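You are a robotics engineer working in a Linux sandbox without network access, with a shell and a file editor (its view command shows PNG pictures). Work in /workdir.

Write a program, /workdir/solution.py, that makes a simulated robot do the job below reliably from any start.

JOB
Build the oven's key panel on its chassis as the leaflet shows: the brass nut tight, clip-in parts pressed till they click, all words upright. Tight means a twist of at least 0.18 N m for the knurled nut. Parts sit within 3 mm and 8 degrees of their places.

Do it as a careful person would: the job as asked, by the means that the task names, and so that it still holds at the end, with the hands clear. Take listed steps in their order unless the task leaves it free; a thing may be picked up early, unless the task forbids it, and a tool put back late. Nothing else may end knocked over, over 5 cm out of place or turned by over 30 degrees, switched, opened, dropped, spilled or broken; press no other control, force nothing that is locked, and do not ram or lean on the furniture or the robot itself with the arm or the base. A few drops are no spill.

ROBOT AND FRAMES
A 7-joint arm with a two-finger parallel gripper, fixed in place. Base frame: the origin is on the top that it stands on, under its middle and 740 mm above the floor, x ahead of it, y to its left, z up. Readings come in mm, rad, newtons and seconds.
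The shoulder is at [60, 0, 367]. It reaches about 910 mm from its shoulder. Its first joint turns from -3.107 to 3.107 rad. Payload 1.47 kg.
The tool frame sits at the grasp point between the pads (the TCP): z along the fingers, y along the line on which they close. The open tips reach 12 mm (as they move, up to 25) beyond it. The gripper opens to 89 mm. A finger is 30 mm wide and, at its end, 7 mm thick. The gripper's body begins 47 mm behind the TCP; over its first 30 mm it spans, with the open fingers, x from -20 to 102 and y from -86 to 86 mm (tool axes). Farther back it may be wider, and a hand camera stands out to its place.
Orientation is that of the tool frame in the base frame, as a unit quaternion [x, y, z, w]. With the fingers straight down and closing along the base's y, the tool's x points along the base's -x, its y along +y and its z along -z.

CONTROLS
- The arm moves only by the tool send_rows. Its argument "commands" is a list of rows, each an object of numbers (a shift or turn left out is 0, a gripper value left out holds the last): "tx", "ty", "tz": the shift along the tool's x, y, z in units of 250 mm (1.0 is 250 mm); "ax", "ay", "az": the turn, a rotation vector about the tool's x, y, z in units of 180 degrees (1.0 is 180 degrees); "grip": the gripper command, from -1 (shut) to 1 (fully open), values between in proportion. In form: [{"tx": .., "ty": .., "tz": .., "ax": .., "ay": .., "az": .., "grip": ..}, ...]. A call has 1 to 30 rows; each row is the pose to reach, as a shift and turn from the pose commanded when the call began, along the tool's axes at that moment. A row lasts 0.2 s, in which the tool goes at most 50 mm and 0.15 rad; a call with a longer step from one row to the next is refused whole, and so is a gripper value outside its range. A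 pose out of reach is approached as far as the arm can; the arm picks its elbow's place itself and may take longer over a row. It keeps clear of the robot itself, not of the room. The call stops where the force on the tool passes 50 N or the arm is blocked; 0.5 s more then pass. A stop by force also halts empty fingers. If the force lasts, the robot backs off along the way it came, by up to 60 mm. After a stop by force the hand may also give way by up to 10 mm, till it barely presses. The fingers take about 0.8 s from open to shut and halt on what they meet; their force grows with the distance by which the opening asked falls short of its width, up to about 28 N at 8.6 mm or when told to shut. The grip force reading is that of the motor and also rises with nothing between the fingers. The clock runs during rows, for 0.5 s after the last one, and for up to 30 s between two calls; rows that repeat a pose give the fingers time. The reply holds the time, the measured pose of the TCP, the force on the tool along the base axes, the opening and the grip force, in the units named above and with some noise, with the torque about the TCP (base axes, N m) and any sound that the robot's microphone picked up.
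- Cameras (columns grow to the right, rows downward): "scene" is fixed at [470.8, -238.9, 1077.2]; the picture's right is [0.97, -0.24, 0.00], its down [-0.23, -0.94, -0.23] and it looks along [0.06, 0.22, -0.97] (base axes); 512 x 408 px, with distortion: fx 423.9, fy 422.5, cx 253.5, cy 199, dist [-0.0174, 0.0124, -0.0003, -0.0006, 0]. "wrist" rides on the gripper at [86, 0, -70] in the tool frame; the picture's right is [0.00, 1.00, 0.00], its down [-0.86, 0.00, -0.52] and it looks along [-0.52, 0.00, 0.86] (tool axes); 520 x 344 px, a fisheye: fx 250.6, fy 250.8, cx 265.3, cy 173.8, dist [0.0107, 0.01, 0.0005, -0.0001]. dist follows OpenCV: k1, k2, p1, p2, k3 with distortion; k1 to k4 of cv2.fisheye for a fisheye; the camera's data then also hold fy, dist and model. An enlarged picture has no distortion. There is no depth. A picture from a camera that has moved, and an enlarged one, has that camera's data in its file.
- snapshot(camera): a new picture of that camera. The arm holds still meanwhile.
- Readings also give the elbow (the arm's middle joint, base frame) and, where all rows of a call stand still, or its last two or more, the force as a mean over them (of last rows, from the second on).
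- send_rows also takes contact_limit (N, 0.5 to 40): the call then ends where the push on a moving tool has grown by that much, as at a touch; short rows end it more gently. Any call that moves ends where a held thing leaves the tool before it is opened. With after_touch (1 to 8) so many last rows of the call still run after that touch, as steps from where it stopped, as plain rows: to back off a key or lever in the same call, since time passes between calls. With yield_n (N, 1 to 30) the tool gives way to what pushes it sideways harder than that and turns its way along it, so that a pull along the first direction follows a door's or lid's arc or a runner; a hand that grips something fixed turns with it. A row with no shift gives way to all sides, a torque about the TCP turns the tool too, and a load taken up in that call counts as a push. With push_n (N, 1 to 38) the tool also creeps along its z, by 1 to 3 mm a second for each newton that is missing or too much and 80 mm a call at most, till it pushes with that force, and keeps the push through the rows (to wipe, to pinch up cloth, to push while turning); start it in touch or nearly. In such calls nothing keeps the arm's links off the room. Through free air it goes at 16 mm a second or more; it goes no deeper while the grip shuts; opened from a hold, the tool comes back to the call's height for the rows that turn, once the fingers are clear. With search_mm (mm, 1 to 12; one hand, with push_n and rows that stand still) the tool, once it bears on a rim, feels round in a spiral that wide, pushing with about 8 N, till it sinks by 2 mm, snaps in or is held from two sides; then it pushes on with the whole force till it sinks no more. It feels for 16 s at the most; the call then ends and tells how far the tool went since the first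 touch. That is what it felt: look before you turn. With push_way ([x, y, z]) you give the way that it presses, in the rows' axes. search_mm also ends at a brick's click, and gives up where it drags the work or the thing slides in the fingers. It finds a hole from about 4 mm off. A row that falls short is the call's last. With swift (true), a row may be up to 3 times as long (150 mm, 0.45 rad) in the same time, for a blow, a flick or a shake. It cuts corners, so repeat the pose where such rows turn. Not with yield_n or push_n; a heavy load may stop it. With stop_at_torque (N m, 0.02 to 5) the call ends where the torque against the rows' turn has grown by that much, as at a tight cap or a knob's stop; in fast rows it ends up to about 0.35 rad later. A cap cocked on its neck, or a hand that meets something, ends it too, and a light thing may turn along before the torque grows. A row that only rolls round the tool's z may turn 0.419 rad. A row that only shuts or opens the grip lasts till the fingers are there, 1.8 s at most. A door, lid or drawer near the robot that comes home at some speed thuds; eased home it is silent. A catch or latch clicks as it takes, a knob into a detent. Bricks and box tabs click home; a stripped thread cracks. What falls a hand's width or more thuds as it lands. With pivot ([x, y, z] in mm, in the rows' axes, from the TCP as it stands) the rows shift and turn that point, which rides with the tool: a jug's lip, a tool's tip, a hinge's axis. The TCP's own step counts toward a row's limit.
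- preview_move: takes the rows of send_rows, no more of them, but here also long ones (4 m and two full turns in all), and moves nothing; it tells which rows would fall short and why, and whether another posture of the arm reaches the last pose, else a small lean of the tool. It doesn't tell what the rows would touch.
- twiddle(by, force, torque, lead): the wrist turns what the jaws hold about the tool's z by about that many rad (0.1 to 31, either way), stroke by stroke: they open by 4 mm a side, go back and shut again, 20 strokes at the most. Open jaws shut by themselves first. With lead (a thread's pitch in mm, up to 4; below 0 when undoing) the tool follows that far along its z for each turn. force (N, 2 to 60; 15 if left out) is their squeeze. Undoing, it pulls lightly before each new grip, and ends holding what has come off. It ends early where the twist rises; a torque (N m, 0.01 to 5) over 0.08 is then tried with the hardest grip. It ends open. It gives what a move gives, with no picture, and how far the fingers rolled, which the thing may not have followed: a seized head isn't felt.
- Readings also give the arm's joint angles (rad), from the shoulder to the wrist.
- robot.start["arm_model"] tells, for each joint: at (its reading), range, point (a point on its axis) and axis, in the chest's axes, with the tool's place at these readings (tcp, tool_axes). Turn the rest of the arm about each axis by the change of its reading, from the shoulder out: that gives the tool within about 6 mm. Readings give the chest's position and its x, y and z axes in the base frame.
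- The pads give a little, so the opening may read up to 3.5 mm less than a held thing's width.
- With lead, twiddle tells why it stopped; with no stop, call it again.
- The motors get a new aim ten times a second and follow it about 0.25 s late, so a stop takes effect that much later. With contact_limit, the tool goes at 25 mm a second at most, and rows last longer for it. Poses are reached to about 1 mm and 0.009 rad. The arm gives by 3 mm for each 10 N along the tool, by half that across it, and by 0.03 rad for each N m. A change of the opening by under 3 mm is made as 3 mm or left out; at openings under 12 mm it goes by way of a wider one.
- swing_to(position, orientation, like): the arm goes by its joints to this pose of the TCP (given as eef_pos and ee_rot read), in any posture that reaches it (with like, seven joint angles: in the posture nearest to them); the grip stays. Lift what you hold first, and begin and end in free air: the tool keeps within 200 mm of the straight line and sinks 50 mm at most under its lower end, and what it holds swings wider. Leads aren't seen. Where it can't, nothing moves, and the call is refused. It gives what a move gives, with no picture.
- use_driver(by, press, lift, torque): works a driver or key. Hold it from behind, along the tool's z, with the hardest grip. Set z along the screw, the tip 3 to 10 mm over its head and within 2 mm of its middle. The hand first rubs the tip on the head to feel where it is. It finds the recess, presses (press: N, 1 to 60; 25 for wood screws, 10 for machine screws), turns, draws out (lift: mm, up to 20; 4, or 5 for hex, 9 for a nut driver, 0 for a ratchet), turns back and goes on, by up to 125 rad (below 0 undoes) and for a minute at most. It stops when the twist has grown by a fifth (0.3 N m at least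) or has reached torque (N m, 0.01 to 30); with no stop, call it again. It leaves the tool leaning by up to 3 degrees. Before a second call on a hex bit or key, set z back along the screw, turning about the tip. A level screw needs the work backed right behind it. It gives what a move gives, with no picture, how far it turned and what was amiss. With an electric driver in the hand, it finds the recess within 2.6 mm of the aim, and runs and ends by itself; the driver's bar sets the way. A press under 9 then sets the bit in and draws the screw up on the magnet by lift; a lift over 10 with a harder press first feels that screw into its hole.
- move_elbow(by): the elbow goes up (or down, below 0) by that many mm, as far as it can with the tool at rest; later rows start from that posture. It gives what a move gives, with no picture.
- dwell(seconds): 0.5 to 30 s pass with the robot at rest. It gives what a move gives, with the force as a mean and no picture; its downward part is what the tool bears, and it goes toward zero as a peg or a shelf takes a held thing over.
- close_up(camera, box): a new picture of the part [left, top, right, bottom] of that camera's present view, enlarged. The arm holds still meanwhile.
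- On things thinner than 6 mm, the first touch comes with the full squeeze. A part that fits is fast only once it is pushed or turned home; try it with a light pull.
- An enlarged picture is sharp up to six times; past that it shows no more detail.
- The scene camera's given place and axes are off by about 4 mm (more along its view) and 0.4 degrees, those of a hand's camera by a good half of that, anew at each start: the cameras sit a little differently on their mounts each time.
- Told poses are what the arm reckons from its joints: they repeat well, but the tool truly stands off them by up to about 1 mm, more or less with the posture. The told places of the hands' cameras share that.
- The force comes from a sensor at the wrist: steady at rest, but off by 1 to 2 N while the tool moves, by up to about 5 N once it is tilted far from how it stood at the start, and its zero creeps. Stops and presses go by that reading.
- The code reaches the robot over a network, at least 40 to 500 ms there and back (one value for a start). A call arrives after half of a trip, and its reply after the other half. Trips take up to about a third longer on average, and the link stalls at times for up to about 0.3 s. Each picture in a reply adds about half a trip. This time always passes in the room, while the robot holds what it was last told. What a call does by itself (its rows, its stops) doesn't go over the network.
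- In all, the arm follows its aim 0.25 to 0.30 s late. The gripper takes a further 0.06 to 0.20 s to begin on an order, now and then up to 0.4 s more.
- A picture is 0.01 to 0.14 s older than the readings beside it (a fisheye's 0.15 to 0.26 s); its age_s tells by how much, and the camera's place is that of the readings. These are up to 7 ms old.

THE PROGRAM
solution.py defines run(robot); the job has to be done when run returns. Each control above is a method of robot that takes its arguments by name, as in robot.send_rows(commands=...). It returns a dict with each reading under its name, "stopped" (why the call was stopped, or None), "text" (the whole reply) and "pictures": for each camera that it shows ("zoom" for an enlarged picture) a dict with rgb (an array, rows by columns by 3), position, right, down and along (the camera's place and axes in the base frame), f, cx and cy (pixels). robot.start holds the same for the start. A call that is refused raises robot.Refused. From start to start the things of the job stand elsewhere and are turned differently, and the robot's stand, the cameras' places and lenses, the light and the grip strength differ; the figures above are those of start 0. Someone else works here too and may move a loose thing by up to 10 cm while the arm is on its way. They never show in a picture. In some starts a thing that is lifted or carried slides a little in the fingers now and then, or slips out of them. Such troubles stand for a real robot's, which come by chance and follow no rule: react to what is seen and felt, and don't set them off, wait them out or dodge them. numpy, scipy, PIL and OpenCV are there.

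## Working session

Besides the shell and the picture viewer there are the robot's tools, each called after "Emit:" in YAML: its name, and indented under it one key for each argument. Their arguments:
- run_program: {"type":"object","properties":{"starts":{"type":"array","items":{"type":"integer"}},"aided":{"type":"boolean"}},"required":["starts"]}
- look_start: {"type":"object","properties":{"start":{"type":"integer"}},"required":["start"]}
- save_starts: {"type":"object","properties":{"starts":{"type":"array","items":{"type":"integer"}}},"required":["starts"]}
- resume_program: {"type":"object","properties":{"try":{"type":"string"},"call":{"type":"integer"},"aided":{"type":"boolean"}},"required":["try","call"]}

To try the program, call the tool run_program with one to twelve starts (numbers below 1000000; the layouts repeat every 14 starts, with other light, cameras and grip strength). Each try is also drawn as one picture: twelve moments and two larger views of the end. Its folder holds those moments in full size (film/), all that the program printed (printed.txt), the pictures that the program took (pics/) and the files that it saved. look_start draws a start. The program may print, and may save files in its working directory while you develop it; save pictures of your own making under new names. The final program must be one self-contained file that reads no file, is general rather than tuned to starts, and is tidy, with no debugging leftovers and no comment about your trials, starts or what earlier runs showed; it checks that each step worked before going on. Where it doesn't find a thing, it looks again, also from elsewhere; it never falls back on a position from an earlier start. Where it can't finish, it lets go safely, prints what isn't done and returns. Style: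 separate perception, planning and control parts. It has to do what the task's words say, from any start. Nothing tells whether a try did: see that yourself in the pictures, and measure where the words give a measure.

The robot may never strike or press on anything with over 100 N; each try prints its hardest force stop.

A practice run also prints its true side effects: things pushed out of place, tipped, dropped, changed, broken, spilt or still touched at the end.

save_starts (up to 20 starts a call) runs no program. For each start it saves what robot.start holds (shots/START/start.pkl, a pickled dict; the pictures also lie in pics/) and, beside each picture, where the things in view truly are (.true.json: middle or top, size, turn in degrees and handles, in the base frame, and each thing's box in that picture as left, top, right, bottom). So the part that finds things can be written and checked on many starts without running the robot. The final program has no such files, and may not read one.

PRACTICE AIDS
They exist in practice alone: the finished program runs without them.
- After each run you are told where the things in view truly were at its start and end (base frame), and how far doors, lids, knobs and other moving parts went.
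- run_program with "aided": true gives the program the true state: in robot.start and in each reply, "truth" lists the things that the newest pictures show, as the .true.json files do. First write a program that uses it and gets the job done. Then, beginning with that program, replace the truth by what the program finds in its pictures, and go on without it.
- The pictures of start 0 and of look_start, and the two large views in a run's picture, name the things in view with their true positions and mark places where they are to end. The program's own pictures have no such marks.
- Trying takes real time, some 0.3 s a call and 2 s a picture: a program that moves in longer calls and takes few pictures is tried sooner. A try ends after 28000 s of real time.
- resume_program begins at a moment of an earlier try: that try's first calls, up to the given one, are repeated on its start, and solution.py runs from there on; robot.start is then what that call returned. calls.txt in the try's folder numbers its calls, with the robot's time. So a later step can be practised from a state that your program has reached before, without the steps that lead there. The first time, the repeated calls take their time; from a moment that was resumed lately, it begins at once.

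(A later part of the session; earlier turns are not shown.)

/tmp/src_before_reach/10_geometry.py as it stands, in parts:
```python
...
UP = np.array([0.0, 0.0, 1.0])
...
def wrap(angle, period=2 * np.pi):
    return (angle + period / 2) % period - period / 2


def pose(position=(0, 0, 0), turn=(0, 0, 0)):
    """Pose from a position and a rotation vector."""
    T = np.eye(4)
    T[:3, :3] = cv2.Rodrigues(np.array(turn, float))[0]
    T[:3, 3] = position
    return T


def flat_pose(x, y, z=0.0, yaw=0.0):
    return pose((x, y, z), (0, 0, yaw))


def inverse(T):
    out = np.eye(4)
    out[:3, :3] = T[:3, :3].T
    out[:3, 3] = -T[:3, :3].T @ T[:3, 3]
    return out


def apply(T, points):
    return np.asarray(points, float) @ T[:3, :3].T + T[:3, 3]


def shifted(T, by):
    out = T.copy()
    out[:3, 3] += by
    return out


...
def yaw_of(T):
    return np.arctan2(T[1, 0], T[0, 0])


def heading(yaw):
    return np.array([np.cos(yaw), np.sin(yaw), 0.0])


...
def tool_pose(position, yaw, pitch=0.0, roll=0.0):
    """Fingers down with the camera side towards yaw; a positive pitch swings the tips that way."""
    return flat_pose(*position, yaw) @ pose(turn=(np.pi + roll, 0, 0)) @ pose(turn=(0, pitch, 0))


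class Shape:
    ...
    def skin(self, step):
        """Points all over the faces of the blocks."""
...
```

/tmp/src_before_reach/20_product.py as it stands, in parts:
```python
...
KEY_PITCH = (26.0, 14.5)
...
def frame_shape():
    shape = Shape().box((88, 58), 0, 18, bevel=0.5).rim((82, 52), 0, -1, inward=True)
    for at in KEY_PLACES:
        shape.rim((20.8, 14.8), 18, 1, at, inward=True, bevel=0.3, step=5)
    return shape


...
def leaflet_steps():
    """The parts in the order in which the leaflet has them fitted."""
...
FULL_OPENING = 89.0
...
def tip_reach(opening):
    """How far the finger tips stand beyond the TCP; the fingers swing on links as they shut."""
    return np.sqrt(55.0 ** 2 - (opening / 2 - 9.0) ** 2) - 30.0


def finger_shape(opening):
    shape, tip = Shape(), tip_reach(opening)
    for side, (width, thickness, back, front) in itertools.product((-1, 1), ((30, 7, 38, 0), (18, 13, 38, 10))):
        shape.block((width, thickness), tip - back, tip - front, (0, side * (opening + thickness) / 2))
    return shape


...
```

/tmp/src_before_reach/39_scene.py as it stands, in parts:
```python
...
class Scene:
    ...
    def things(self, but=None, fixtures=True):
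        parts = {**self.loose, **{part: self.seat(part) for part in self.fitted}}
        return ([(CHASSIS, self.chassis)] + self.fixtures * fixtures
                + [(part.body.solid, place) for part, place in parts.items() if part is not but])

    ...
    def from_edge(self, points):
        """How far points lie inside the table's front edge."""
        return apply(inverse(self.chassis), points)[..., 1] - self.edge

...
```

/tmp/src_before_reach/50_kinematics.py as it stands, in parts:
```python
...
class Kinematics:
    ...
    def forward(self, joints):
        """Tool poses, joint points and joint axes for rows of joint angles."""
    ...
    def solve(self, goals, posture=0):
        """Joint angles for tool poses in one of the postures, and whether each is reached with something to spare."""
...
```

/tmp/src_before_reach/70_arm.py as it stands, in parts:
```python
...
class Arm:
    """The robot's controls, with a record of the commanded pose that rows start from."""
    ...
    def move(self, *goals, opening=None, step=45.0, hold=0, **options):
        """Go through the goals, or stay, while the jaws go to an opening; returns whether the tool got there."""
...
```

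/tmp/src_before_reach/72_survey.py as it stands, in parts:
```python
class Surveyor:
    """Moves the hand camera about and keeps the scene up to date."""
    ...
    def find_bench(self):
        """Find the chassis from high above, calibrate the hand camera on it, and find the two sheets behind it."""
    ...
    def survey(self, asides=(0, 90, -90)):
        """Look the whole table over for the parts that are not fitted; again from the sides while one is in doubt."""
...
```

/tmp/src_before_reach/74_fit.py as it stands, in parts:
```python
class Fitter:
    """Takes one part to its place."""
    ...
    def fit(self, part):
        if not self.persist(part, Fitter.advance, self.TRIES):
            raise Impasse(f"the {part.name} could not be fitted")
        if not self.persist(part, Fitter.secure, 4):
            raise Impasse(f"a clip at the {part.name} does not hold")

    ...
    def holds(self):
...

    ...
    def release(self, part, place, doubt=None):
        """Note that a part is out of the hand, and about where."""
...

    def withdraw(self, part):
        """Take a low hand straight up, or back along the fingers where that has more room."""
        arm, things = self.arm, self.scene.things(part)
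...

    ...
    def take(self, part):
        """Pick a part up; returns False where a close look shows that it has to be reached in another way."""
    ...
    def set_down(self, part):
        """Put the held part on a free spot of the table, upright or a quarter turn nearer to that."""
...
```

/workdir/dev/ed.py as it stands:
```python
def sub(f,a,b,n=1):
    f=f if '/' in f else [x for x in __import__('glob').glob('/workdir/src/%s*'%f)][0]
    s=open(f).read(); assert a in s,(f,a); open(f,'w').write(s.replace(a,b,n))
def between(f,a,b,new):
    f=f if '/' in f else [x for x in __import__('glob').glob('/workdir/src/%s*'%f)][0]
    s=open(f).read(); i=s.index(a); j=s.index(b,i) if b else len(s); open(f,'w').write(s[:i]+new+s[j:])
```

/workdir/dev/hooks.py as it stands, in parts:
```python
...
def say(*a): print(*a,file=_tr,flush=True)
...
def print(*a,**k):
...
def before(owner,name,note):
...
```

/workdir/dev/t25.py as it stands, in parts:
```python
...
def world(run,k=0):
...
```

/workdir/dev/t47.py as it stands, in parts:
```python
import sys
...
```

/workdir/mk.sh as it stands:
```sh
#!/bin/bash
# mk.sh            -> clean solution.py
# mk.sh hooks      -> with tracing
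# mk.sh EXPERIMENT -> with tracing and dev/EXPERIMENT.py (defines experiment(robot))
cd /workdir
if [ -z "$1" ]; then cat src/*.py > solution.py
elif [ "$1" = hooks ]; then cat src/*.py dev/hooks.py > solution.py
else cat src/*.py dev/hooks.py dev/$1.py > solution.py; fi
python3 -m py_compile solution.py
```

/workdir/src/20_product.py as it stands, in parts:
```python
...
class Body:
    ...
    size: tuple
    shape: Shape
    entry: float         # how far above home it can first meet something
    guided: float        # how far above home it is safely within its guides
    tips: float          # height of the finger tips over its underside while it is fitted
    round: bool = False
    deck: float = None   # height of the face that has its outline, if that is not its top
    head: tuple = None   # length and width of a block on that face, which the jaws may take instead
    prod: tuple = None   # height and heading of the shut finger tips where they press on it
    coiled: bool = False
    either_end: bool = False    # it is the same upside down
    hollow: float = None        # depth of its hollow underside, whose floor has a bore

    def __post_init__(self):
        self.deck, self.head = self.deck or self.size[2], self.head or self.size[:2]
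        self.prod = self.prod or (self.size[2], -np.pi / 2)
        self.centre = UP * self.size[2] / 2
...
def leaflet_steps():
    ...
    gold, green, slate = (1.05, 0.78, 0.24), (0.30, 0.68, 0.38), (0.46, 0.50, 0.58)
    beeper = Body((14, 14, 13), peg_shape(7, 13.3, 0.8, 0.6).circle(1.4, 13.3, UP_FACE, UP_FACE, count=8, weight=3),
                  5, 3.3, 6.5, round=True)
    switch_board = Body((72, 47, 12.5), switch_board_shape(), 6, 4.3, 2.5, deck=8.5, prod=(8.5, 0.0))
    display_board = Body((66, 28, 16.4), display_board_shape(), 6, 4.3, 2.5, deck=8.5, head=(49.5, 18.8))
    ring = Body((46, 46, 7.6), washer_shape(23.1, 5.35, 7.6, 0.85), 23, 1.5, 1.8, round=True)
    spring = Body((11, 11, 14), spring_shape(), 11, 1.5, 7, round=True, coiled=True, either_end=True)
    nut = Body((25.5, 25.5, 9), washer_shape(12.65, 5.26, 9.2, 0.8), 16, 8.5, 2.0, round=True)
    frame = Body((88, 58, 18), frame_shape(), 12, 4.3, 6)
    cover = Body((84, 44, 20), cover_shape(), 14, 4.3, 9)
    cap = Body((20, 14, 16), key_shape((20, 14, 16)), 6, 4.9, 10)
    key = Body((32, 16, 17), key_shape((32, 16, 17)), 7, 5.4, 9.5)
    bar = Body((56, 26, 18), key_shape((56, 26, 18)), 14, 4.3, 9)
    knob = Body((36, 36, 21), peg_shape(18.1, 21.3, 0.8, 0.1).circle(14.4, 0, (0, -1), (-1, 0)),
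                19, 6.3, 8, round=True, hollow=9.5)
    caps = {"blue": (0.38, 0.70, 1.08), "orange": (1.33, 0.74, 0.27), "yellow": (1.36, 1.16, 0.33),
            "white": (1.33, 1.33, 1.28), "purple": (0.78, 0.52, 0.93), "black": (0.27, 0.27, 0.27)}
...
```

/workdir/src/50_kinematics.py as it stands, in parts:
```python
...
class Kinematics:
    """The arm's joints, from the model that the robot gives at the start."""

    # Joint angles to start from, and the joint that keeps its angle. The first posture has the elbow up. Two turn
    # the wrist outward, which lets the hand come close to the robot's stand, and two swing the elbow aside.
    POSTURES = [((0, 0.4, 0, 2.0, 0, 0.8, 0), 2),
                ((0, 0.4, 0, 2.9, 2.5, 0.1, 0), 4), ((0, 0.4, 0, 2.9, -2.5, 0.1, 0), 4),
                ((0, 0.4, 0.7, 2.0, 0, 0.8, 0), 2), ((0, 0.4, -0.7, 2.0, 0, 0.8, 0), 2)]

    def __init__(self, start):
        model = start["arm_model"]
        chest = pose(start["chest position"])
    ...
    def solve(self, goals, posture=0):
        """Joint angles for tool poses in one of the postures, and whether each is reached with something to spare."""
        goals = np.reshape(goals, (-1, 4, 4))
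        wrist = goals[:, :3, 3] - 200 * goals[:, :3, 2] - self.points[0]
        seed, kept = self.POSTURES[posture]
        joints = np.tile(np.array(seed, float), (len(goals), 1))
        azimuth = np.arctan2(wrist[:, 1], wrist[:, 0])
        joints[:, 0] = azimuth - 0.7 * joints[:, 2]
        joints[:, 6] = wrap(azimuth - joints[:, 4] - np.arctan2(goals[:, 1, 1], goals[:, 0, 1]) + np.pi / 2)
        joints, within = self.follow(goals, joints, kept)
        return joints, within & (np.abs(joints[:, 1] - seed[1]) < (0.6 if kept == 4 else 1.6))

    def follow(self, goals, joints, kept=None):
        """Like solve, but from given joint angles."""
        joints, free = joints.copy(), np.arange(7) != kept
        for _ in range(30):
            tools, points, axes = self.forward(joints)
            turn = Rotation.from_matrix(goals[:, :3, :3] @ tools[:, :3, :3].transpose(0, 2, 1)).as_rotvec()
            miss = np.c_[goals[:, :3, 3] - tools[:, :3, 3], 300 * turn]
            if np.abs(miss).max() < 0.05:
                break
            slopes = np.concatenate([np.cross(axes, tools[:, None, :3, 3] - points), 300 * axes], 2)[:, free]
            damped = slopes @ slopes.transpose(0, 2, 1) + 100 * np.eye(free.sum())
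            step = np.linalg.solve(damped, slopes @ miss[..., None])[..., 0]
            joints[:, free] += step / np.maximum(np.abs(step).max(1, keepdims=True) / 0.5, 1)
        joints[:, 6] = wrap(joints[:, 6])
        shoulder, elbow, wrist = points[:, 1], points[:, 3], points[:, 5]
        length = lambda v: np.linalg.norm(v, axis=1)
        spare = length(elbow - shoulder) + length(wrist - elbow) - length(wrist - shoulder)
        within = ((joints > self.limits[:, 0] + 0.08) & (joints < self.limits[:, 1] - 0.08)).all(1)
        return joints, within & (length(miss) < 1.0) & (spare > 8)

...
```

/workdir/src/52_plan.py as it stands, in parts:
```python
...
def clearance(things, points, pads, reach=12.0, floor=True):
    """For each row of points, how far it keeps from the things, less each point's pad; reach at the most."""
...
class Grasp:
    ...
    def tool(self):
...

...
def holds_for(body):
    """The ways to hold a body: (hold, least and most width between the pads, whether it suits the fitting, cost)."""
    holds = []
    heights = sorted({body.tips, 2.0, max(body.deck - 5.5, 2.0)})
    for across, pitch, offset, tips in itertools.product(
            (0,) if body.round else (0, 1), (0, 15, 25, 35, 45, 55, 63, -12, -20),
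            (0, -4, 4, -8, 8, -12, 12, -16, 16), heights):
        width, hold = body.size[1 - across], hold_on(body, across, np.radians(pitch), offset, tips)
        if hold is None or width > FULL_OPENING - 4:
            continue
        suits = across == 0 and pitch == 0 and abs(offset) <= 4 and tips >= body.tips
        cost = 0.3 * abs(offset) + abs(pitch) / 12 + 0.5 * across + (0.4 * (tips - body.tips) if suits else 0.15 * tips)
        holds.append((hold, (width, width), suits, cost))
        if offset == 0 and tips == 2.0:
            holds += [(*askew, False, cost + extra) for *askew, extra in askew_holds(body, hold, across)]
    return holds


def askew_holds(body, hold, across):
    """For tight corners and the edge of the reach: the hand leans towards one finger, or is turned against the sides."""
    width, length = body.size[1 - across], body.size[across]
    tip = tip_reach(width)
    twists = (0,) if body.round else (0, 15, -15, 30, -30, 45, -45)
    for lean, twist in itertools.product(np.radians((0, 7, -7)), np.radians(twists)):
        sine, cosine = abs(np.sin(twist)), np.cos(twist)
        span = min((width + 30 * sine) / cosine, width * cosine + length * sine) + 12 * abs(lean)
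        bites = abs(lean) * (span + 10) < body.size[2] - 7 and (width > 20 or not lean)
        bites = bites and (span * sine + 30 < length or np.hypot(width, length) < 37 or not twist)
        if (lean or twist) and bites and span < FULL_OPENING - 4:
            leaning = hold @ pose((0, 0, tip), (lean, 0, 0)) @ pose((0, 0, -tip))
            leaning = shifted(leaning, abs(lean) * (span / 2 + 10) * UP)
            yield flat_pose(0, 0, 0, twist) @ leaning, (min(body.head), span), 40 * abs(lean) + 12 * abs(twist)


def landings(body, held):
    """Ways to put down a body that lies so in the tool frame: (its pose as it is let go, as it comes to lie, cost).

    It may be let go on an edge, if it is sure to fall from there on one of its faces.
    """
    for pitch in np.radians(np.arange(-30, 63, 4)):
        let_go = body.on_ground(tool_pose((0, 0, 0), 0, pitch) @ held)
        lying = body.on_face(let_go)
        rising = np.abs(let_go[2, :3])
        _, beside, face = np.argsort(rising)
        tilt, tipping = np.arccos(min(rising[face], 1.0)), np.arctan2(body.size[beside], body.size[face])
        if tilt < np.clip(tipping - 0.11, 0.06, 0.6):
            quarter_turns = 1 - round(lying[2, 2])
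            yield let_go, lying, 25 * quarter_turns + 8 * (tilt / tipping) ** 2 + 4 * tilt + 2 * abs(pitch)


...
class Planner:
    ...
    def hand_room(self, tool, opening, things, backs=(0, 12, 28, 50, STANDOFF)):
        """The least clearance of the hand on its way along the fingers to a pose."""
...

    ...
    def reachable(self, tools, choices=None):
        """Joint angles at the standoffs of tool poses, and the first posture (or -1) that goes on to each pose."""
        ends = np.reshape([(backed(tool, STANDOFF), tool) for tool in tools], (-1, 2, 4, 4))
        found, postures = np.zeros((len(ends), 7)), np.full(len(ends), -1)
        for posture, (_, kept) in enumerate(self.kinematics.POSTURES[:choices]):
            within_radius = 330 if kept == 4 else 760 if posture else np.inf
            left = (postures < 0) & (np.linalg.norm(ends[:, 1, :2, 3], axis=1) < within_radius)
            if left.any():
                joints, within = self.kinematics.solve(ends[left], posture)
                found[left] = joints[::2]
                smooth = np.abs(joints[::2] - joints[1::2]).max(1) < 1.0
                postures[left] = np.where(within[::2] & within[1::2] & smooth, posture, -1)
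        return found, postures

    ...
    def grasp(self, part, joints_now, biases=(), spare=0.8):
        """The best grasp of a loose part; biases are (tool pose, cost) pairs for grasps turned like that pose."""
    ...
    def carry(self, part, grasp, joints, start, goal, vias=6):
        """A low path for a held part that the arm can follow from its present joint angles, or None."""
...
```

```bash
cd /workdir && python3 - <<'EOF'
exec(open('dev/ed.py').read())
between('52','def askew_holds','def landings','''def askew_holds(body, hold, across):
    """For tight corners and the edge of the reach: the hand leans to one finger, or is turned against the sides."""
    width, length = body.size[1 - across], body.size[across]
    tip = tip_reach(width)
    twists = (0,) if body.round else (0, 15, -15, 30, -30, 45, -45)
    for lean, twist in itertools.product(np.radians((0, 7, -7)), np.radians(twists)):
        sine, cosine = abs(np.sin(twist)), np.cos(twist)
        span = min((width + 30 * sine) / cosine, width * cosine + length * sine) + 12 * abs(lean)
        if (lean or twist) and abs(lean) * (span + 10) < body.size[2] - 7 and span < FULL_OPENING - 4:
            leaning = hold @ pose((0, 0, tip), (lean, 0, 0)) @ pose((0, 0, -tip))
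            leaning = shifted(leaning, abs(lean) * (span / 2 + 10) * UP)
            least = min(body.head) if twist else body.head[1 - across]
            yield flat_pose(0, 0, 0, twist) @ leaning, (least, span), 40 * abs(lean) + 12 * abs(twist)


def web_holds(body, depth=5.0):
    """The corners of the pitched fingers dip into two windows in the body's top and take what is between them."""
    width, rows = body.web
    for pitch, y in itertools.product(np.radians((40, 50, 58)), rows):
        corner = (0, y + depth * (np.tan(pitch) - 1 / np.tan(pitch)) / 2, body.size[2] - depth)
        yield tool_pose(corner, np.pi / 2, pitch) @ pose((15, 0, -tip_reach(width))), (width, width), False, 12.0


''')
sub('52','''    holds = []
    heights''','''    holds = list(web_holds(body)) if body.web else []
    heights''')
sub('20','''    prod: tuple = None ''','''    web: tuple = None    # width of what is between two windows in its top, and the y of such pairs
    prod: tuple = None ''')
sub('20','''frame_shape(), 12, 4.3, 6)''','''frame_shape(), 12, 4.3, 6, web=(31.2, (-KEY_PITCH[1], KEY_PITCH[1])))''')
EOF
grep -n "def tool_pose" -A8 src/10_geometry.py; export OMP_NUM_THREADS=1; python3 - <<'EOF'
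exec(open('/workdir/dev/lib.py').read())
P={p.name:p for p in leaflet_steps()}
b=P['key frame'].body
for h,w,s,c in web_holds(b):
    pts=apply(h,finger_shape(w[0]+10).skin(0.5)); pts=pts[pts[:,2]<18]
    print(pts.min(0),pts.max(0),np.abs(pts[:,0]).min())
for n,p in P.items(): print(n,len(holds_for(p.body)))
EOF
(python3 dev/t47.py 'key frame,blue cap,START key,scale ring' '(770,800,820,835,850)' > v/a.txt & python3 dev/t47.py 'switch board,display board,OPEN key,knurled nut,display cover,left spring,beeper,timer knob' '(800,820,835,850)' > v/b.txt; wait); cat v/a.txt v/b.txt
```

```text
79:def tool_pose(position, yaw, pitch=0.0, roll=0.0):
80-    """Fingers down with the camera side towards yaw; a positive pitch swings the tips that way."""
81-    return flat_pose(*position, yaw) @ pose(turn=(np.pi + roll, 0, 0)) @ pose(turn=(0, pitch, 0))
82-
83-
84-class Shape:
85-    """A thing as the camera sees it: short pieces of its edges, round walls, and solids that hide them."""
86-
87-    def __init__(self):
[-27.6  -19.41  13.64] [ 27.6  -11.02  17.99] 20.6
[-27.6    9.59  13.64] [27.6  17.98 17.99] 20.6
[-27.6  -19.55  13.54] [ 27.6  -10.78  17.98] 20.6
[-27.6    9.45  13.54] [27.6  18.22 17.98] 20.6
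[-27.6  -19.89  13.45] [ 27.6  -10.17  17.99] 20.6
[-27.6    9.11  13.45] [27.6  18.83 17.99] 20.6
beeper 93
switch board 321
display board 359
scale ring 43
left spring 102
right spring 102
knurled nut 35
key frame 276
display cover 485
blue cap 538
orange cap 538
yellow cap 538
white cap 538
purple cap 538
black cap 538
START key 636
STOP key 636
OPEN key 695
timer knob 154
key frame      770  12  12  12  12  12  14  16  18  20  24  20  18  16  14  12  12  12  12 
key frame      800  13  13  13  13  15  19  20  22  23  22  23  22  20  19  15  13  13  13 
key frame      820  13  14  16  18  21  22  23  23  23  22  23  23  23  22  21  18  16  14 
key frame      835  18  18  20  24   .   .  24  23  22  22  22  23  24   .   .  24  20  18 
key frame      850   .   .   .   .   .   .   .   .   .  22   .   .   .   .   .   .   .   . 
blue cap       770  12  12  12  12  12  13  13  13  13  13  13  13  13  13  12  12  12  12 
blue cap       800  12  13  13  13  15  16  14  14  14  13  14  14  14  16  15  13  13  13 
blue cap       820  13  13  16  17  19  19  17  16  14  14  14  16  17  19  19  17  16  13 
blue cap       835  17  17  18  24  25  25  24  19  17  24  17  19  24  25  25  24  18  17 
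blue cap       850   .   .   .   .   .   .   .   .   .   .   .   .   .   .   .   .   .   . 
START key      770  12  12  12  12  12  13  13  13  13  13  13  13  13  13  12  12  12  12 
START key      800  12  13  13  13  15  16  14  14  14  13  14  14  14  16  15  13  13  13 
START key      820  13  13  16  17  19  19  17  16  14  14  14  16  17  19  19  17  16  13 
START key      835  17  17  18  22  25  25  24  19  17  17  17  19  24  25  25  22  18  17 
START key      850   .   .   .   .   .   .   .   .   .   .   .   .   .   .   .   .   .   . 
scale ring     770  12 
scale ring     800  13 
scale ring     820  13 
scale ring     835   . 
scale ring     850   . 
switch board   800  15  15  16  18  17  17  18  18  17  15  17  18  18  17  17  18  16  15 
switch board   820  21  18  18  17  21  21  19  18  20  22  20  18  19  21  21  17  18  18 
switch board   835   .  22  21  22   .   .   .  22   .   .   .  22   .   .   .  22  21  22 
switch board   850   .   .   .   .   .   .   .   .   .   .   .   .   .   .   .   .   .   . 
display board  800  14  15  16  18  17  17  18  18  18  15  18  18  18  17  17  18  16  15 
display board  820  21  18  18  17  21  21  19  18  20  21  20  18  19  21  21  17  18  18 
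display board  835   .  22  20  22   .   .   .   .   .   .   .   .   .   .   .  22  20  22 
display board  850   .   .   .   .   .   .   .   .   .   .   .   .   .   .   .   .   .   . 
OPEN key       800  12  12  13  13  15  16  14  14  14  14  14  14  14  16  15  13  13  12 
OPEN key       820  13  13  16  16  19  21  18  16  15  14  15  16  18  21  19  17  16  13 
OPEN key       835  17  17  18  22  25  25  23  21  18  19  18  21  23  25  25  22  18  17 
OPEN key       850   .  21   .   .   .   .   .   .   .   .   .   .   .   .   .   .   .  21 
knurled nut    800  13 
knurled nut    820  13 
knurled nut    835   . 
knurled nut    850   . 
display cover  800  12  13  13  13  15  17  15  14  14  14  14  14  15  17  15  13  13  13 
display cover  820  13  13  16  17  19  22  21  18  16  16  16  18  21  22  19  17  16  13 
display cover  835  17  18  19  23   .   .   .  25  21   .  21  25   .   .   .  23  19  18 
display cover  850   .   .   .   .   .   .   .   .   .   .   .   .   .   .   .   .   .   . 
left spring    800  13 
left spring    820  13 
left spring    835  20 
left spring    850   . 
beeper         800  13 
beeper         820  13 
beeper         835  20 
beeper         850   . 
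timer knob     800  12 
timer knob     820  13 
timer knob     835  17 
timer knob     850   . 
```

```bash
cd /workdir && export OMP_NUM_THREADS=1; cat > dev/t49.py <<'EOF'
import sys
A=sys.argv[1:]; sys.argv=sys.argv[:1]; __name__='x'
exec(open('/workdir/dev/t25.py').read())
parts,sc,kin,pl=world('/workdir/runs/028_start24'); P={p.name:p for p in parts}
print(kin.points, kin.tool[:3,3])
L=lambda v: np.linalg.norm(v)
print(L(kin.points[3]-kin.points[1]),L(kin.points[5]-kin.points[3]),L(kin.tool[:3,3]-kin.points[5]))
for pitch in (35,45,50,55,63):
    for r in (800,810,820,830,840,850):
        T=tool_pose((60+r,0,28),0,np.radians(pitch)); j,w=kin.solve(T); t,pts,_=kin.forward(j)
        print(pitch,r,w,j[0],'miss %.1f'%L(t[0,:3,3]-T[:3,3]),'spare %.1f'%(L(pts[0,3]-pts[0,1])+L(pts[0,5]-pts[0,3])-L(pts[0,5]-pts[0,1])))
for h,w,s,c in holds_for(P['knurled nut'].body): print(np.degrees(np.arcsin(h[2,0])).round(),h[:3,3],c)
EOF
python3 dev/t49.py
```

```text
[[  60.     -0.02  366.9 ]
 [  60.     -0.02  366.9 ]
 [  18.32 -200.51  576.5 ]
 [  67.52 -193.13  593.4 ]
 [ 388.58  -50.96  595.1 ]
 [ 388.58  -50.96  595.1 ]
 [ 453.    -10.78  498.  ]] [452.8  -10.68 348.2 ]
297.7375118712105 351.1313140784319 258.27377125700696
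35 800 [ True] [ 0.    1.38  0.    0.97 -0.    0.18  0.  ] miss 0.0 spare 26.0
35 810 [ True] [ 0.    1.44  0.    0.85 -0.    0.24  0.  ] miss 0.0 spare 16.5
35 820 [False] [ 0.    1.52  0.    0.69 -0.    0.32  0.  ] miss 0.0 spare 6.9
35 830 [False] [ 0.    1.65  0.    0.45 -0.    0.43  0.  ] miss 2.8 spare 0.2
35 840 [False] [ 0.    1.45  0.    0.81 -0.    0.26  0.  ] miss 25.6 spare 13.8
35 850 [False] [ 0.    1.53  0.    0.65 -0.    0.35  0.  ] miss 26.8 spare 5.0
45 800 [ True] [ 0.07  1.4   0.    1.03  0.58 -0.09 -0.53] miss 0.0 spare 31.5
45 810 [ True] [ 0.    1.43  0.    0.99  0.02 -0.06 -0.02] miss 0.0 spare 27.6
45 820 [ True] [ 0.    1.49  0.    0.88  0.   -0.01 -0.  ] miss 0.0 spare 18.2
45 830 [ True] [ 0.    1.56  0.    0.73 -0.    0.06  0.  ] miss 0.0 spare 8.9
45 840 [False] [ 0.    1.74  0.    0.4  -0.    0.22  0.  ] miss 0.6 spare 0.0
45 850 [False] [ 0.    1.81  0.    0.25 -0.    0.29  0.  ] miss 11.5 spare 1.7
50 800 [ True] [ 0.12  1.48  0.    0.8   1.47 -0.1  -1.39] miss 0.0 spare 13.0
50 810 [ True] [ 0.11  1.51  0.    0.8   1.13 -0.09 -1.06] miss 0.0 spare 12.9
50 820 [ True] [ 0.08  1.54  0.    0.8   0.73 -0.09 -0.68] miss 0.0 spare 12.8
50 830 [ True] [ 0.    1.58  0.    0.76  0.04 -0.07 -0.04] miss 0.0 spare 10.6
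50 840 [False] [ 0.    1.7   0.    0.53 -0.    0.04  0.  ] miss 0.0 spare 1.3
50 850 [False] [ 0.    1.63  0.    0.64 -0.   -0.01  0.  ] miss 12.8 spare 4.8
55 800 [False] [ 0.1   1.56  0.    0.56  2.26 -0.1  -2.2 ] miss 0.0 spare 2.1
55 810 [False] [ 0.12  1.6   0.    0.56  1.79 -0.1  -1.72] miss 0.0 spare 2.1
55 820 [False] [ 0.12  1.64  0.    0.56  1.36 -0.1  -1.29] miss 0.0 spare 2.1
55 830 [False] [ 0.09  1.69  0.    0.56  0.88 -0.1  -0.83] miss 0.0 spare 2.1
55 840 [False] [ 0.    1.76  0.    0.47  0.   -0.06 -0.  ] miss 0.0 spare 0.4
55 850 [False] [0.   1.96 0.   0.1  0.   0.12 0.  ] miss 15.9 spare 7.2
63 800 [False] [0.   1.42 0.   0.82 3.14 0.2  3.14] miss 0.0 spare 14.0
63 810 [False] [ 0.    1.52  0.    0.63  3.14  0.11 -3.14] miss 0.0 spare 4.4
63 820 [False] [ 0.    1.7   0.    0.28  3.14 -0.05  3.14] miss 6.1 spare 1.1
63 830 [False] [ 0.02  1.96  0.    0.22  0.13 -0.14 -0.13] miss 0.5 spare 2.7
63 840 [False] [ 0.    1.89  0.    0.34  0.   -0.19 -0.  ] miss 6.8 spare 0.3
63 850 [False] [ 0.05  1.79  0.    0.51  0.36 -0.25 -0.33] miss 19.3 spare 0.9
0.0 [ 0.    0.   26.87] 0.0
0.0 [ 0.    0.   28.37] 0.6000000000000001
0.0 [-4.    0.   26.87] 1.2
0.0 [-4.    0.   28.37] 1.8
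0.0 [ 4.    0.   26.87] 1.2
0.0 [ 4.    0.   28.37] 1.8
0.0 [-8.    0.   26.87] 2.6999999999999997
0.0 [-8.    0.   28.37] 2.925
0.0 [ 8.    0.   26.87] 2.6999999999999997
0.0 [ 8.    0.   28.37] 2.925
0.0 [-12.     0.    26.87] 3.8999999999999995
0.0 [-12.     0.    28.37] 4.125
0.0 [12.    0.   26.87] 3.8999999999999995
0.0 [12.    0.   28.37] 4.125
15.0 [ 2.52  0.   29.91] 1.55
15.0 [-1.48  0.   29.91] 2.75
15.0 [ 6.52  0.   29.91] 2.75
25.0 [ 0.57  0.   30.88] 2.3833333333333333
25.0 [ 1.68  0.   32.38] 2.6083333333333334
25.0 [ 4.57  0.   30.88] 3.583333333333333
35.0 [-2.47  0.   30.98] 3.2166666666666663
35.0 [-2.24  0.   32.48] 3.4416666666666664
45.0 [-5.92  0.   30.19] 4.05
45.0 [-5.92  0.   31.69] 4.275
55.0 [-9.11  0.   28.55] 4.883333333333333
55.0 [-9.42  0.   30.05] 5.108333333333333
63.0 [-11.22   0.    26.66] 5.55
63.0 [-11.8    0.    28.16] 5.775
63.0 [-15.22   0.    26.66] 6.75
-12.0 [-2.19  0.   29.45] 1.3
-12.0 [-6.19  0.   29.45] 2.5
-12.0 [-8.4   0.   30.95] 2.725
-12.0 [ 1.81  0.   29.45] 2.5
-20.0 [-1.94  0.   30.5 ] 1.9666666666666668
-20.0 [-5.94  0.   30.5 ] 3.1666666666666665
```

```bash
cd /workdir && python3 - <<'EOF'
exec(open('dev/ed.py').read())
sub('52','''(0, 15, 25, 35, 45, 55, 63, -12, -20)''','''(0, 15, 25, 35, 45, 53, -12, -20)''')
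between('50','    # Joint angles to start from','    def __init__','''    # Joint angles to start from, the joint that keeps its angle, and how near to the robot and how far it is of use.
    # The first posture has the elbow up. Two turn the wrist outward, which lets the hand come close to the robot's
    # stand, two swing the elbow aside, and the last stretches the arm out with the wrist bent up.
    POSTURES = [((0, 0.4, 0, 2.0, 0, 0.8, 0), 2, (0, 1000)),
                ((0, 0.4, 0, 2.9, 2.5, 0.1, 0), 4, (0, 330)), ((0, 0.4, 0, 2.9, -2.5, 0.1, 0), 4, (0, 330)),
                ((0, 0.4, 0.7, 2.0, 0, 0.8, 0), 2, (0, 760)), ((0, 0.4, -0.7, 2.0, 0, 0.8, 0), 2, (0, 760)),
                ((0, 1.4, 0, 1.0, 0, -0.4, 0), 2, (760, 1000))]

''')
sub('50','seed, kept = self.POSTURES[posture]','seed, kept, _ = self.POSTURES[posture]')
sub('50','(spare > 8)','(spare > 5)')
sub('52','''        for posture, (_, kept) in enumerate(self.kinematics.POSTURES[:choices]):
            within_radius = 330 if kept == 4 else 760 if posture else np.inf
            left = (postures < 0) & (np.linalg.norm(ends[:, 1, :2, 3], axis=1) < within_radius)
''','''        distances = np.linalg.norm(ends[:, 1, :2, 3], axis=1)
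        for posture, (_, _, (near, far)) in enumerate(self.kinematics.POSTURES[:choices]):
            left = (postures < 0) & (distances > near) & (distances < far)
''')
EOF
grep -n POSTURES src/*.py dev/*.py; export OMP_NUM_THREADS=1
(python3 dev/t47.py 'key frame,blue cap,START key,scale ring' '(820,828,835,843)' > v/a.txt & python3 dev/t47.py 'switch board,display board,knurled nut,display cover,left spring,beeper,timer knob' '(820,828,835,843)' > v/b.txt; wait); cat v/a.txt v/b.txt
```

```text
src/50_kinematics.py:13:    POSTURES = [((0, 0.4, 0, 2.0, 0, 0.8, 0), 2, (0, 1000)),
src/50_kinematics.py:44:        seed, kept, _ = self.POSTURES[posture]
src/52_plan.py:208:        for posture, (_, _, (near, far)) in enumerate(self.kinematics.POSTURES[:choices]):
key frame      820  13  13  14  16  19  22  23  23  22  22  22  23  23  22  19  16  14  13 
key frame      828  14  16  16  19  22  24  23  23  23  22  23  23  23  24  22  19  16  16 
key frame      835  16  17  18  22   .   .  24  23  22  22  22  23  24   .   .  22  18  17 
key frame      843  18  19  21   .   .   .  25  23  22  22  22  23  25   .   .   .  21  19 
blue cap       820  13  13  14  15  19  19  16  15  14  14  14  15  16  19  19  15  14  13 
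blue cap       828  14  14  16  18  20  21  18  16  15  15  15  16  18  21  20  18  16  14 
blue cap       835  16  15  18  21  22  22  23  18  16  16  16  18  23  22  22  21  18  15 
blue cap       843  16  18  21  22   .   .  23   .  18  16  18   .  23   .   .  22  21  18 
START key      820  13  13  14  15  19  19  16  15  14  14  14  15  16  19  19  15  14  13 
START key      828  14  14  16  18  20  21  18  16  15  15  15  16  18  21  20  18  16  14 
START key      835  16  15  18  20  22  22  21  18  16  16  16  18  21  22  22  20  18  15 
START key      843  15  18  20   .   .   .   .   .  18  16  18   .   .   .   .   .  20  18 
scale ring     820  13 
scale ring     828  16 
scale ring     835  16 
scale ring     843  16 
switch board   820  19  17  17  17  20  20  17  18  18  21  18  18  17  20  20  17  17  17 
switch board   828  17  17  17  18  20  24  20  19  20   .  20  19  20  24  20  18  17  17 
switch board   835  16  20  18  21   .   .   .  21  22   .  22  21   .   .   .  21  18  20 
switch board   843  17  22  21   .   .   .   .   .   .   .   .   .   .   .   .   .  22  22 
display board  820  21  17  17  17  20  20  17  18  18  19  18  18  17  20  20  17  17  17 
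display board  828  18  17  17  18  20  24  23  18  19  16  19  18  23  24  20  18  17  17 
display board  835  16  20  18  21  25   .  23   .   .  16   .   .  23   .  25  21  18  20 
display board  843  16  22  21  22   .   .   .   .   .   .   .   .   .   .   .  22  21  22 
knurled nut    820  13 
knurled nut    828  16 
knurled nut    835  16 
knurled nut    843  16 
display cover  820  13  13  14  15  19  21  19  16  15  15  15  16  19  21  19  15  14  13 
display cover  828  14  14  16  18  20  22  22  19  17  17  17  19  22  22  20  18  16  14 
display cover  835  16  15  18  21  22  27   .  21  19  17  19  21   .  27  22  21  18  15 
display cover  843  17  18  20   .   .   .   .   .  22  20  22   .   .   .   .   .  20  19 
left spring    820  13 
left spring    828  14 
left spring    835  16 
left spring    843  15 
beeper         820  13 
beeper         828  14 
beeper         835  16 
beeper         843  16 
timer knob     820  13 
timer knob     828  14 
timer knob     835  16 
timer knob     843  16 
```

```bash
cd /workdir && export OMP_NUM_THREADS=1; grep -h -B1 'FAIL\|room' v/t48a.txt v/t48b.txt | grep -E '^[0-9]+' | awk '{print $1}' | sort -n | tr '\n' ','; echo; S=$(grep -h -B1 'FAIL\|room' v/t48a.txt v/t48b.txt | grep -E '^[0-9]+' | awk '{print $1}' | sort -n | tr '\n' ','); (timeout 560 python3 dev/t48.py "[$S][::2]" > v/a.txt & timeout 560 python3 dev/t48.py "[$S][1::2]" > v/b.txt; wait); cat v/a.txt v/b.txt
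```

```text
0,5,7,9,13,14,26,37,39,47,56,64,66,68,79,82,88,89,91,93,99,
0  [550. 113.]
7  [550. 113.]
13  [550. -87.] 
     FAIL key frame at [ 875. -178.] r 834 yaw -152 (to radial 40) chassis 203 sheets 280 stand 685 1s
26  [550.  13.]
39 flip [550.  87.]
56  [500. 113.] 
     room 0.15 beeper at [140. -30.] r 86 yaw 158 (to radial -2) chassis 283 sheets 372 stand 23 7s
66  [ 550. -187.]
79 flip [450. 137.]
88  [500.  63.]
91  [550. 113.]
99 flip [550.  87.] 
     FAIL display board at [ 864. -128.] r 814 yaw -61 (to radial -51) chassis 222 sheets 34 stand 696 1s
5  [550. -87.]
9 flip [500. 137.] 
     FAIL switch board at [886. -87.] r 830 yaw 138 (to radial -36) chassis 284 sheets 55 stand 704 1s
14 flip [450. 137.]
37  [450. 113.]
47  [450. 113.]
64 flip [500. 137.]
68  [500.  13.]
82  [ 550. -187.]
89 flip [550.  87.]
93  [ 550. -187.] 
     FAIL switch board at [168.  43.] r 116 yaw -126 (to radial 32) chassis 292 sheets 53 stand 18 2s
```

```bash
cd /workdir && cat dev/hooks.py; cat dev/e12.py; ls runs | tail -20; ls runs/028_start24 | head -40
```

```text
# ---- dev hooks ----
import pickle,time,sys,functools
np.set_printoptions(precision=2,suppress=True,linewidth=200)
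_tr=open('trace.txt','w')
def say(*a): print(*a,file=_tr,flush=True)
_print=print
def print(*a,**k):
    _print(*a,**k)
    if 'file' not in k: say('!!',*a)
LOG=[]; VERB=[True]; NCALL=[0]; START=[None]; CUR={}
_SKIP=('time','eef_pos','ee_rot','wrist_force','ft_torque','opening','grasp_force','joint angles','elbow','chest position','chest axes',"joints allow a turn about the tool's z of",'mean force','truth')
def _where():
    f=sys._getframe(2); names=[]; part=None
    while f:
        n=f.f_code.co_name
        if n not in('call','_logged','move','look','w','advance','searches','<module>','run','build','fit','_run','<genexpr>','leg') and f.f_globals is globals():
            names.append(n)
            if part is None and isinstance(f.f_locals.get('part'),Part) and n not in('<listcomp>',): part=f.f_locals['part']
        f=f.f_back
    return '/'.join(names[:2][::-1]),part
_call=Arm.call
def _logged(self,control,**a):
    NCALL[0]+=1; tag,part=_where()
    try: r=_call(self,control,**a)
    except Setback as e:
        say('%3d REFUSED %s %s'%(NCALL[0],tag,e)); raise
    if r.get('pictures'):
        p=list(r['pictures'].values())[0]
        LOG.append(dict(n=NCALL[0],pic=p,tool=self.tool,o=self.opening,truth=r.get('truth'),corr=self.correction.copy(),tag=tag+' '+(part.name if part else '')))
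        if 'scene' in CUR and CUR['scene']: s=CUR['scene']; LOG[-1].update(chassis=s.chassis,loose={p.name:T for p,T in s.loose.items()},fitted=[p.name for p in s.fitted],table=s.table,edge=s.edge,fix=[T for _,T in s.fixtures])
        say('%3d %s #%d %s'%(NCALL[0],control,len(LOG)-1,LOG[-1]['tag']))
    elif 'eef_pos' in r:
        extra=[l[:200] for l in r['text'].split('\n') if l.split(':')[0] not in _SKIP and 'changed by as much as was asked' not in l]
        say('%3d %-9s %s t=%.1f p=%s F=%s T=%s o=%.1f g=%.0f %s%s'%(NCALL[0],control,tag,r['time'],r['eef_pos'],r['wrist_force'],r['ft_torque'],r['opening'],r['grasp_force'],'STOP ' if r['stopped'] else '',extra or ''))
    return r
Arm.call=_logged
def after(owner,name,note):
    f=getattr(owner,name) if owner else globals()[name]
    @functools.wraps(f)
    def w(*a,**k):
        r=f(*a,**k); note(r,*a); return r
    setattr(owner,name,w) if owner else globals().__setitem__(name,w)
def before(owner,name,note):
    f=getattr(owner,name)
    @functools.wraps(f)
    def w(*a,**k):
        note(*a); return f(*a,**k)
    setattr(owner,name,w)
def _caller(): 
    f=sys._getframe(3)
    return f.f_code.co_name,f.f_locals
after(None,'sight_standing',lambda r,kin,view,guess,*a: say('  sight',kin[0].name,'' if r.part is kin[0] else 'IS '+r.part.name,'q %.2f'%r.quality,r.legible,r.pose[:2,3]-guess[:2,3],'%.1f'%np.degrees(wrap(yaw_of(r.pose)-yaw_of(guess))),'at',r.pose[:3,3]))
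after(None,'has_slid',lambda r,*a: r and say('  SLID'))
def _refined(r,shape,views,guess,*a):
    name,loc=_caller()
    if name=='line_up': say('  base %.2f %.2f'%(r.score,r.seen),(r.pose@inverse(guess)@loc['seat']-loc['seat'])[:3,3])
    if name in('confirm','is_home'): say('  done %.2f %.2f'%(r.score,r.seen),(r.pose-guess)[:3,3],np.degrees(turn_of(inverse(guess)@r.pose)))
after(None,'refine',_refined)
before(Fitter,'close_on',lambda f,part,g: say('grasp',part.name,'direct',g.direct,'cost %.1f'%g.cost,'open',g.opening,g.joints))
def _pressed(r,arm,force=None):
    f=CUR.get('fitter')
    if f and f.grasp and 'part' in CUR: say('  >> %s'%('press %d'%force if np.ndim(force)==0 else 'touch'),(arm.tool@inverse(f.grasp.hold))[:3,3]-f.scene.seat(CUR['part'])[:3,3],arm.force,arm.heard)
after(Arm,'press',_pressed); after(Arm,'feel',_pressed)
def _fit(f,part):
    CUR.update(fitter=f,part=part); s=f.scene; k=len(s.fitted)
    pickle.dump(dict(chassis=s.chassis,table=s.table,fix=[T for _,T in s.fixtures],loose={p.name:T for p,T in s.loose.items()},fitted=[p.name for p in s.fitted],corr=f.arm.correction,start=START[0],n=NCALL[0]),open('state%d.pkl'%k,'wb')); say('== state',k,part.name,'call',NCALL[0])
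before(Fitter,'fit',_fit)
def _bench(r,sv): CUR['scene']=sv.scene; say('corr',sv.arm.correction[:3,3],np.degrees(turn_of(sv.arm.correction)),'chassis',sv.scene.chassis[:3,3],np.degrees(turn_of(sv.scene.chassis)))
after(Surveyor,'find_bench',_bench)
after(Surveyor,'survey',lambda r,sv,*a: say('survey: missing',[p.name for p in sv.parts if p not in sv.scene.loose and p not in sv.scene.fitted]))
after(Surveyor,'look_for',lambda r,sv,part,*a: say('look_for',part.name,sv.scene.loose[part][:3,3],'up',sv.scene.loose[part][2,:3],r))
def _hunted(r,part,views,point,reach,scene):
    LOG[-1].update(hunt=dict(part=part.name,n=len(views),point=point,reach=reach,pose=r.pose,q=r.quality))
    say('  hunt',part.name,len(views),'at',point,'q %.2f'%r.quality,r.legible,'centre',apply(r.pose,part.body.centre),'up',r.pose[2,:3])
after(None,'find_fallen',_hunted)
after(Planner,'carry',lambda r,pl,part,g,j,s,goal: _caller()[0]=='rest_spot' or say('  carry',None if r is None else (len(r),'%.0f mm'%np.linalg.norm(np.diff(r[:,:2,3],axis=0),axis=1).sum(),'top %.0f'%(r@inverse(g.hold))[:,2,3].max()),j))
def dump():
    for e in LOG:
        p=e['pic']
        if 'rgb' in p: e['pic']=dict({k:v for k,v in p.items() if k!='rgb'},png=cv2.imencode('.png',np.asarray(p['rgb']))[1])
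    pickle.dump(LOG,open('log.pkl','wb'))
def restore(robot,path):
    parts=leaflet_steps(); P={p.name:p for p in parts}
    d=pickle.load(open(path,'rb')); now=robot.start; robot.start=d['start']; START[0]=d['start']; arm=Arm(robot); arm.reading=now; arm.aim=arm.tool; arm.correction=d['corr']; NCALL[0]=d['n']
    sv=Surveyor(arm,parts); sv.scene=Scene(d['chassis'],d['table'],-224.0,list(zip([ROBOT_STAND]+[s[0] for s in SHEETS],d['fix'])),{P[k]:T for k,T in d['loose'].items()},[P[k] for k in d['fitted']]); sv.planner=Planner(arm.kinematics,sv.scene); CUR['scene']=sv.scene
    return arm,sv,P
_run=run
def run(robot):
    START[0]=dict(robot.start)
    try: experiment(robot) if 'experiment' in globals() else _run(robot)
    finally: dump()

_carry=Fitter.carry; RNG=[None]; DROPPED=set()
def _dropping(self,part,goal):
    arm,g,rng=self.arm,self.grasp,RNG[0]
    if g.direct and part not in DROPPED:
        DROPPED.add(part)
        path=self.planner.carry(part,g,arm.joints,arm.aim@inverse(g.hold),goal) if rng.random()<PDROP else None
        if path is not None and len(path)>7:
            k=int(rng.integers(2,len(path)-1)); tip=max(part.body.size)<37 and rng.random()<0.4
            arm.move(path[0],*path[:k]); rest=list(path[k:k+3])
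            if tip:
                c=apply(arm.aim@inverse(g.hold),part.body.centre); ax=arm.aim[:3,1]
                T=shifted(pose(c,ax*0.87)@pose(-c)@arm.aim,14*UP)
                j=arm.kinematics.trace(list(arm.poses([T],45)),arm.joints)
                if j is not None and self.planner.arm_room(j,g.widths[0]+14,self.scene.things(part))[2:].min()>5: arm.move(T); rest=[T,T]
                else: tip=False
            say('DROP',part.name,'row',k,'of',len(path),'tip',tip,'at',apply(inverse(self.scene.chassis),(arm.aim@inverse(g.hold))[:3,3]))
            arm.move(*rest,opening=min(g.widths[0]+14,89),hold=2)
            self.release(part,path[k]@inverse(g.hold),'fallen'); raise Setback('dropped on purpose')
    return _carry(self,part,goal)
Fitter.carry=_dropping
PDROP=0.45
def experiment(robot):
    arm=Arm(robot); sv=Surveyor(arm,leaflet_steps()); sv.find_bench(); sv.survey(); f=Fitter(arm,sv)
    RNG[0]=np.random.default_rng(int(abs(sv.scene.chassis[0,3]*1000))%9973)
    for part in sv.wanted:
        try: f.fit(part)
        except Impasse as e:
            print('IMPASSE',e); f.grasp=None; f.withdraw(part); sv.parts=[p for p in sv.parts if p is not part]
    arm.move(shifted(arm.aim,100*UP))
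024_start76
024_start77
024_start78
024_start79
024_start81
025_start75
025_start82
025_start83
025_start84
025_start85
025_start86
025_start87
025_start88
025_start89
025_start90
025_start91
025_start92
026_start94
028_start24
028_start38
calls.txt
film
film.png
log.pkl
pics
printed.txt
solution.py
state0.pkl
state1.pkl
state10.pkl
state11.pkl
state12.pkl
state13.pkl
state14.pkl
state15.pkl
state16.pkl
state17.pkl
state18.pkl
state2.pkl
state3.pkl
state4.pkl
state5.pkl
state6.pkl
state7.pkl
state8.pkl
state9.pkl
trace.txt
```

```bash
cd /workdir && cat > dev/e14.py <<'EOF'

FORCE=[None]; SPOT=[None]
_grasps=Planner.grasps; _rest=Planner.rest_spot
def _forced(self,part,place):
    for g in _grasps(self,part,place):
        if FORCE[0] is None or sys._getframe(1).f_code.co_name!='grasp' or FORCE[0](g): yield g
Planner.grasps=_forced
Planner.rest_spot=lambda self,*a: SPOT[0] if SPOT[0] is not None else _rest(self,*a)
twist_of=lambda g: abs(np.degrees(wrap(np.arctan2(g.hold[1,1],g.hold[0,1]),np.pi/2)))
pitch_of=lambda g: np.degrees(np.arcsin(g.hold[2,0]))
before(Fitter,'close_on',lambda f,part,g: say('  twist %.0f pitch %.0f'%(twist_of(g),pitch_of(g)),g.widths,'at',g.place[:3,3]))
def forced_take(f,part,tests):
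    for test in tests:
        FORCE[0]=test
        if f.planner.grasp(part,f.arm.joints) is None: continue
        for _ in range(3):
            if f.take(part): FORCE[0]=None; return True
    FORCE[0]=None
def far_spot(f,part):
    sc,g=f.scene,f.grasp; base=f.arm.kinematics.points[0]*(1,1,0)
    for r in (841,837,833,828):
        for az in sorted(np.arange(-0.4,0.4,0.03),key=abs):
            spot=flat_pose(*(base+r*heading(az)),az-yaw_of(g.hold))
            if sc.from_edge(spot[:3,3])<60 or clearance(sc.things(part),apply(spot,part.body.skin())[None],0.0,50.0,floor=False)[0]<25: continue
            if f.planner.reachable([shifted(spot@g.hold,-3*UP)])[1][0]<0 or f.planner.hand_room(spot@g.hold,g.parting,sc.things(part))<3: continue
            if f.planner.carry(part,g,f.arm.joints,f.arm.aim@inverse(g.hold),shifted(spot,30*UP),2) is None: continue
            say('FAR',part.name,r,az); return spot
def experiment(robot):
    arm=Arm(robot); sv=Surveyor(arm,leaflet_steps()); sv.find_bench(); sv.survey()
    rng=np.random.default_rng(int(abs(sv.scene.chassis[0,3]*1000))%9973)
    for part in sv.wanted:
        f=Fitter(arm,sv); CUR.update(fitter=f,part=part); b=part.body; say('== trial',part.name)
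        try:
            if part.name in('scale ring','knurled nut','timer knob','black cap','left spring'):
                if forced_take(f,part,[lambda g:abs(pitch_of(g)-45)<1 and twist_of(g)<1 and g.widths[0]==g.widths[1]]):
                    SPOT[0]=far_spot(f,part); f.set_down(part)
            elif not b.round and part.name not in('white cap','purple cap'):
                t=rng.choice([30,45,45]); upright=lambda g:abs(g.hold[2,1])<0.01
                tests=[lambda g,t=t,p=p:abs(twist_of(g)-t)<1 and abs(pitch_of(g)-p)<1 and upright(g) for t in (t,30) for p in (45,35,25)]
                if b.web: tests=[lambda g:g.widths[0]==b.web[0] and pitch_of(g)>45,lambda g:g.widths[0]==b.web[0]]+tests
                if forced_take(f,part,tests): f.set_down(part)
        except Setback as e:
            print('TRIAL',part.name,e)
            if f.grasp and not f.holds(): f.release(part,arm.tool@inverse(f.grasp.hold),'fallen')
            f.withdraw(part)
        FORCE[0]=SPOT[0]=None; f.failed=[]
        try: f.fit(part)
        except Impasse as e:
            print('IMPASSE',e); f.grasp=None; f.withdraw(part); sv.parts=[p for p in sv.parts if p is not part]
    arm.move(shifted(arm.aim,100*UP))
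EOF
export OMP_NUM_THREADS=1; (python3 dev/t25.py '025_start8[2-4]' > v/a.txt & timeout 500 python3 dev/t44.py 'range(0,8)' > v/b.txt; wait); cat v/a.txt; tail -20 v/b.txt; ./mk.sh e14
```

```text
start82
   beeper [151.  31.] | I c17.1 p53 9.1s spot 8.4s p53 second NO PATH 2.9s | D c0.5 p0 0.2s 17 rows 117mm top 40 q2 -0.0 q4 0.0 0.1s
start83
start84
0 56 STOP key [770.  26.] up [-0.  1.  0.] 23s | I c6.8 p-20 1.0s spot 16.8s p62 second NO PATH 4.8s | D c1.4 p-0 0.2s 14 rows 202mm top 50 q2 -0.0 q4 0.0 0.1s
1 57 blue cap [503. -49.] up [-0. -1.  0.] 5s | I c11.5 p-5 4.0s spot 0.4s p62 21 rows 59mm top 37 q2 -0.0 q4 1.4 0.1s | D c0.7 p-0 0.1s 29 rows 262mm top 51 q2 -0.0 q4 -0.0 0.1s
2 58 STOP key [635. -50.] up [ 0. -1.  0.] 2s | I c6.1 p-20 1.1s spot 0.5s p62 18 rows 49mm top 38 q2 -0.0 q4 1.0 0.1s | D c1.3 p0 0.3s 11 rows 183mm top 50 q2 -0.0 q4 0.0 0.1s
3 59 STOP key [690.  29.] up [-1. -0.  0.] 2s | I c4.8 p-25 1.3s spot 0.4s p62 23 rows 62mm top 46 q2 0.0 q4 -1.3 0.1s | D c0.7 p0 0.3s 14 rows 235mm top 50 q2 -0.0 q4 0.0 0.1s
4 60 START key [701.   6.] up [-1. -0. -0.] 3s | I c5.6 p-15 1.6s spot 1.0s p62 30 rows 98mm top 46 q2 0.0 q4 1.1 0.1s | D c0.6 p0 0.2s 18 rows 197mm top 40 q2 -0.0 q4 0.0 0.1s
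5 61 black cap [621.  -2.] up [-0.  0. -1.] 4s | I c30.5 p-20 1.1s spot 1.2s p62 14 rows 42mm top 49 q2 0.0 q4 -1.2 0.1s | I c5.8 p-20 1.0s spot 0.3s p62 14 rows 48mm top 40 q2 0.0 q4 -1.2 0.1s | D c1.8 p0 0.1s 15 rows 138mm top 60 q2 0.0 q4 0.0 0.1s
6 62 blue cap [591. 144.] up [-0. -1.  0.] 4s | I c19.5 p30 3.1s spot 0.4s p-26 22 rows 60mm top 37 q2 -0.0 q4 0.5 0.1s | D c0.5 p-0 0.3s 12 rows 151mm top 51 q2 -0.0 q4 -0.0 0.1s
7 63 timer knob [713. 126.] up [1. 0. 0.] 3s | I c5.4 p-20 2.9s spot 0.3s p62 15 rows 89mm top 48 q2 -0.0 q4 1.2 0.1s | D c0.6 p-0 0.2s 21 rows 178mm top 61 q2 -0.0 q4 -0.0 0.1s
```

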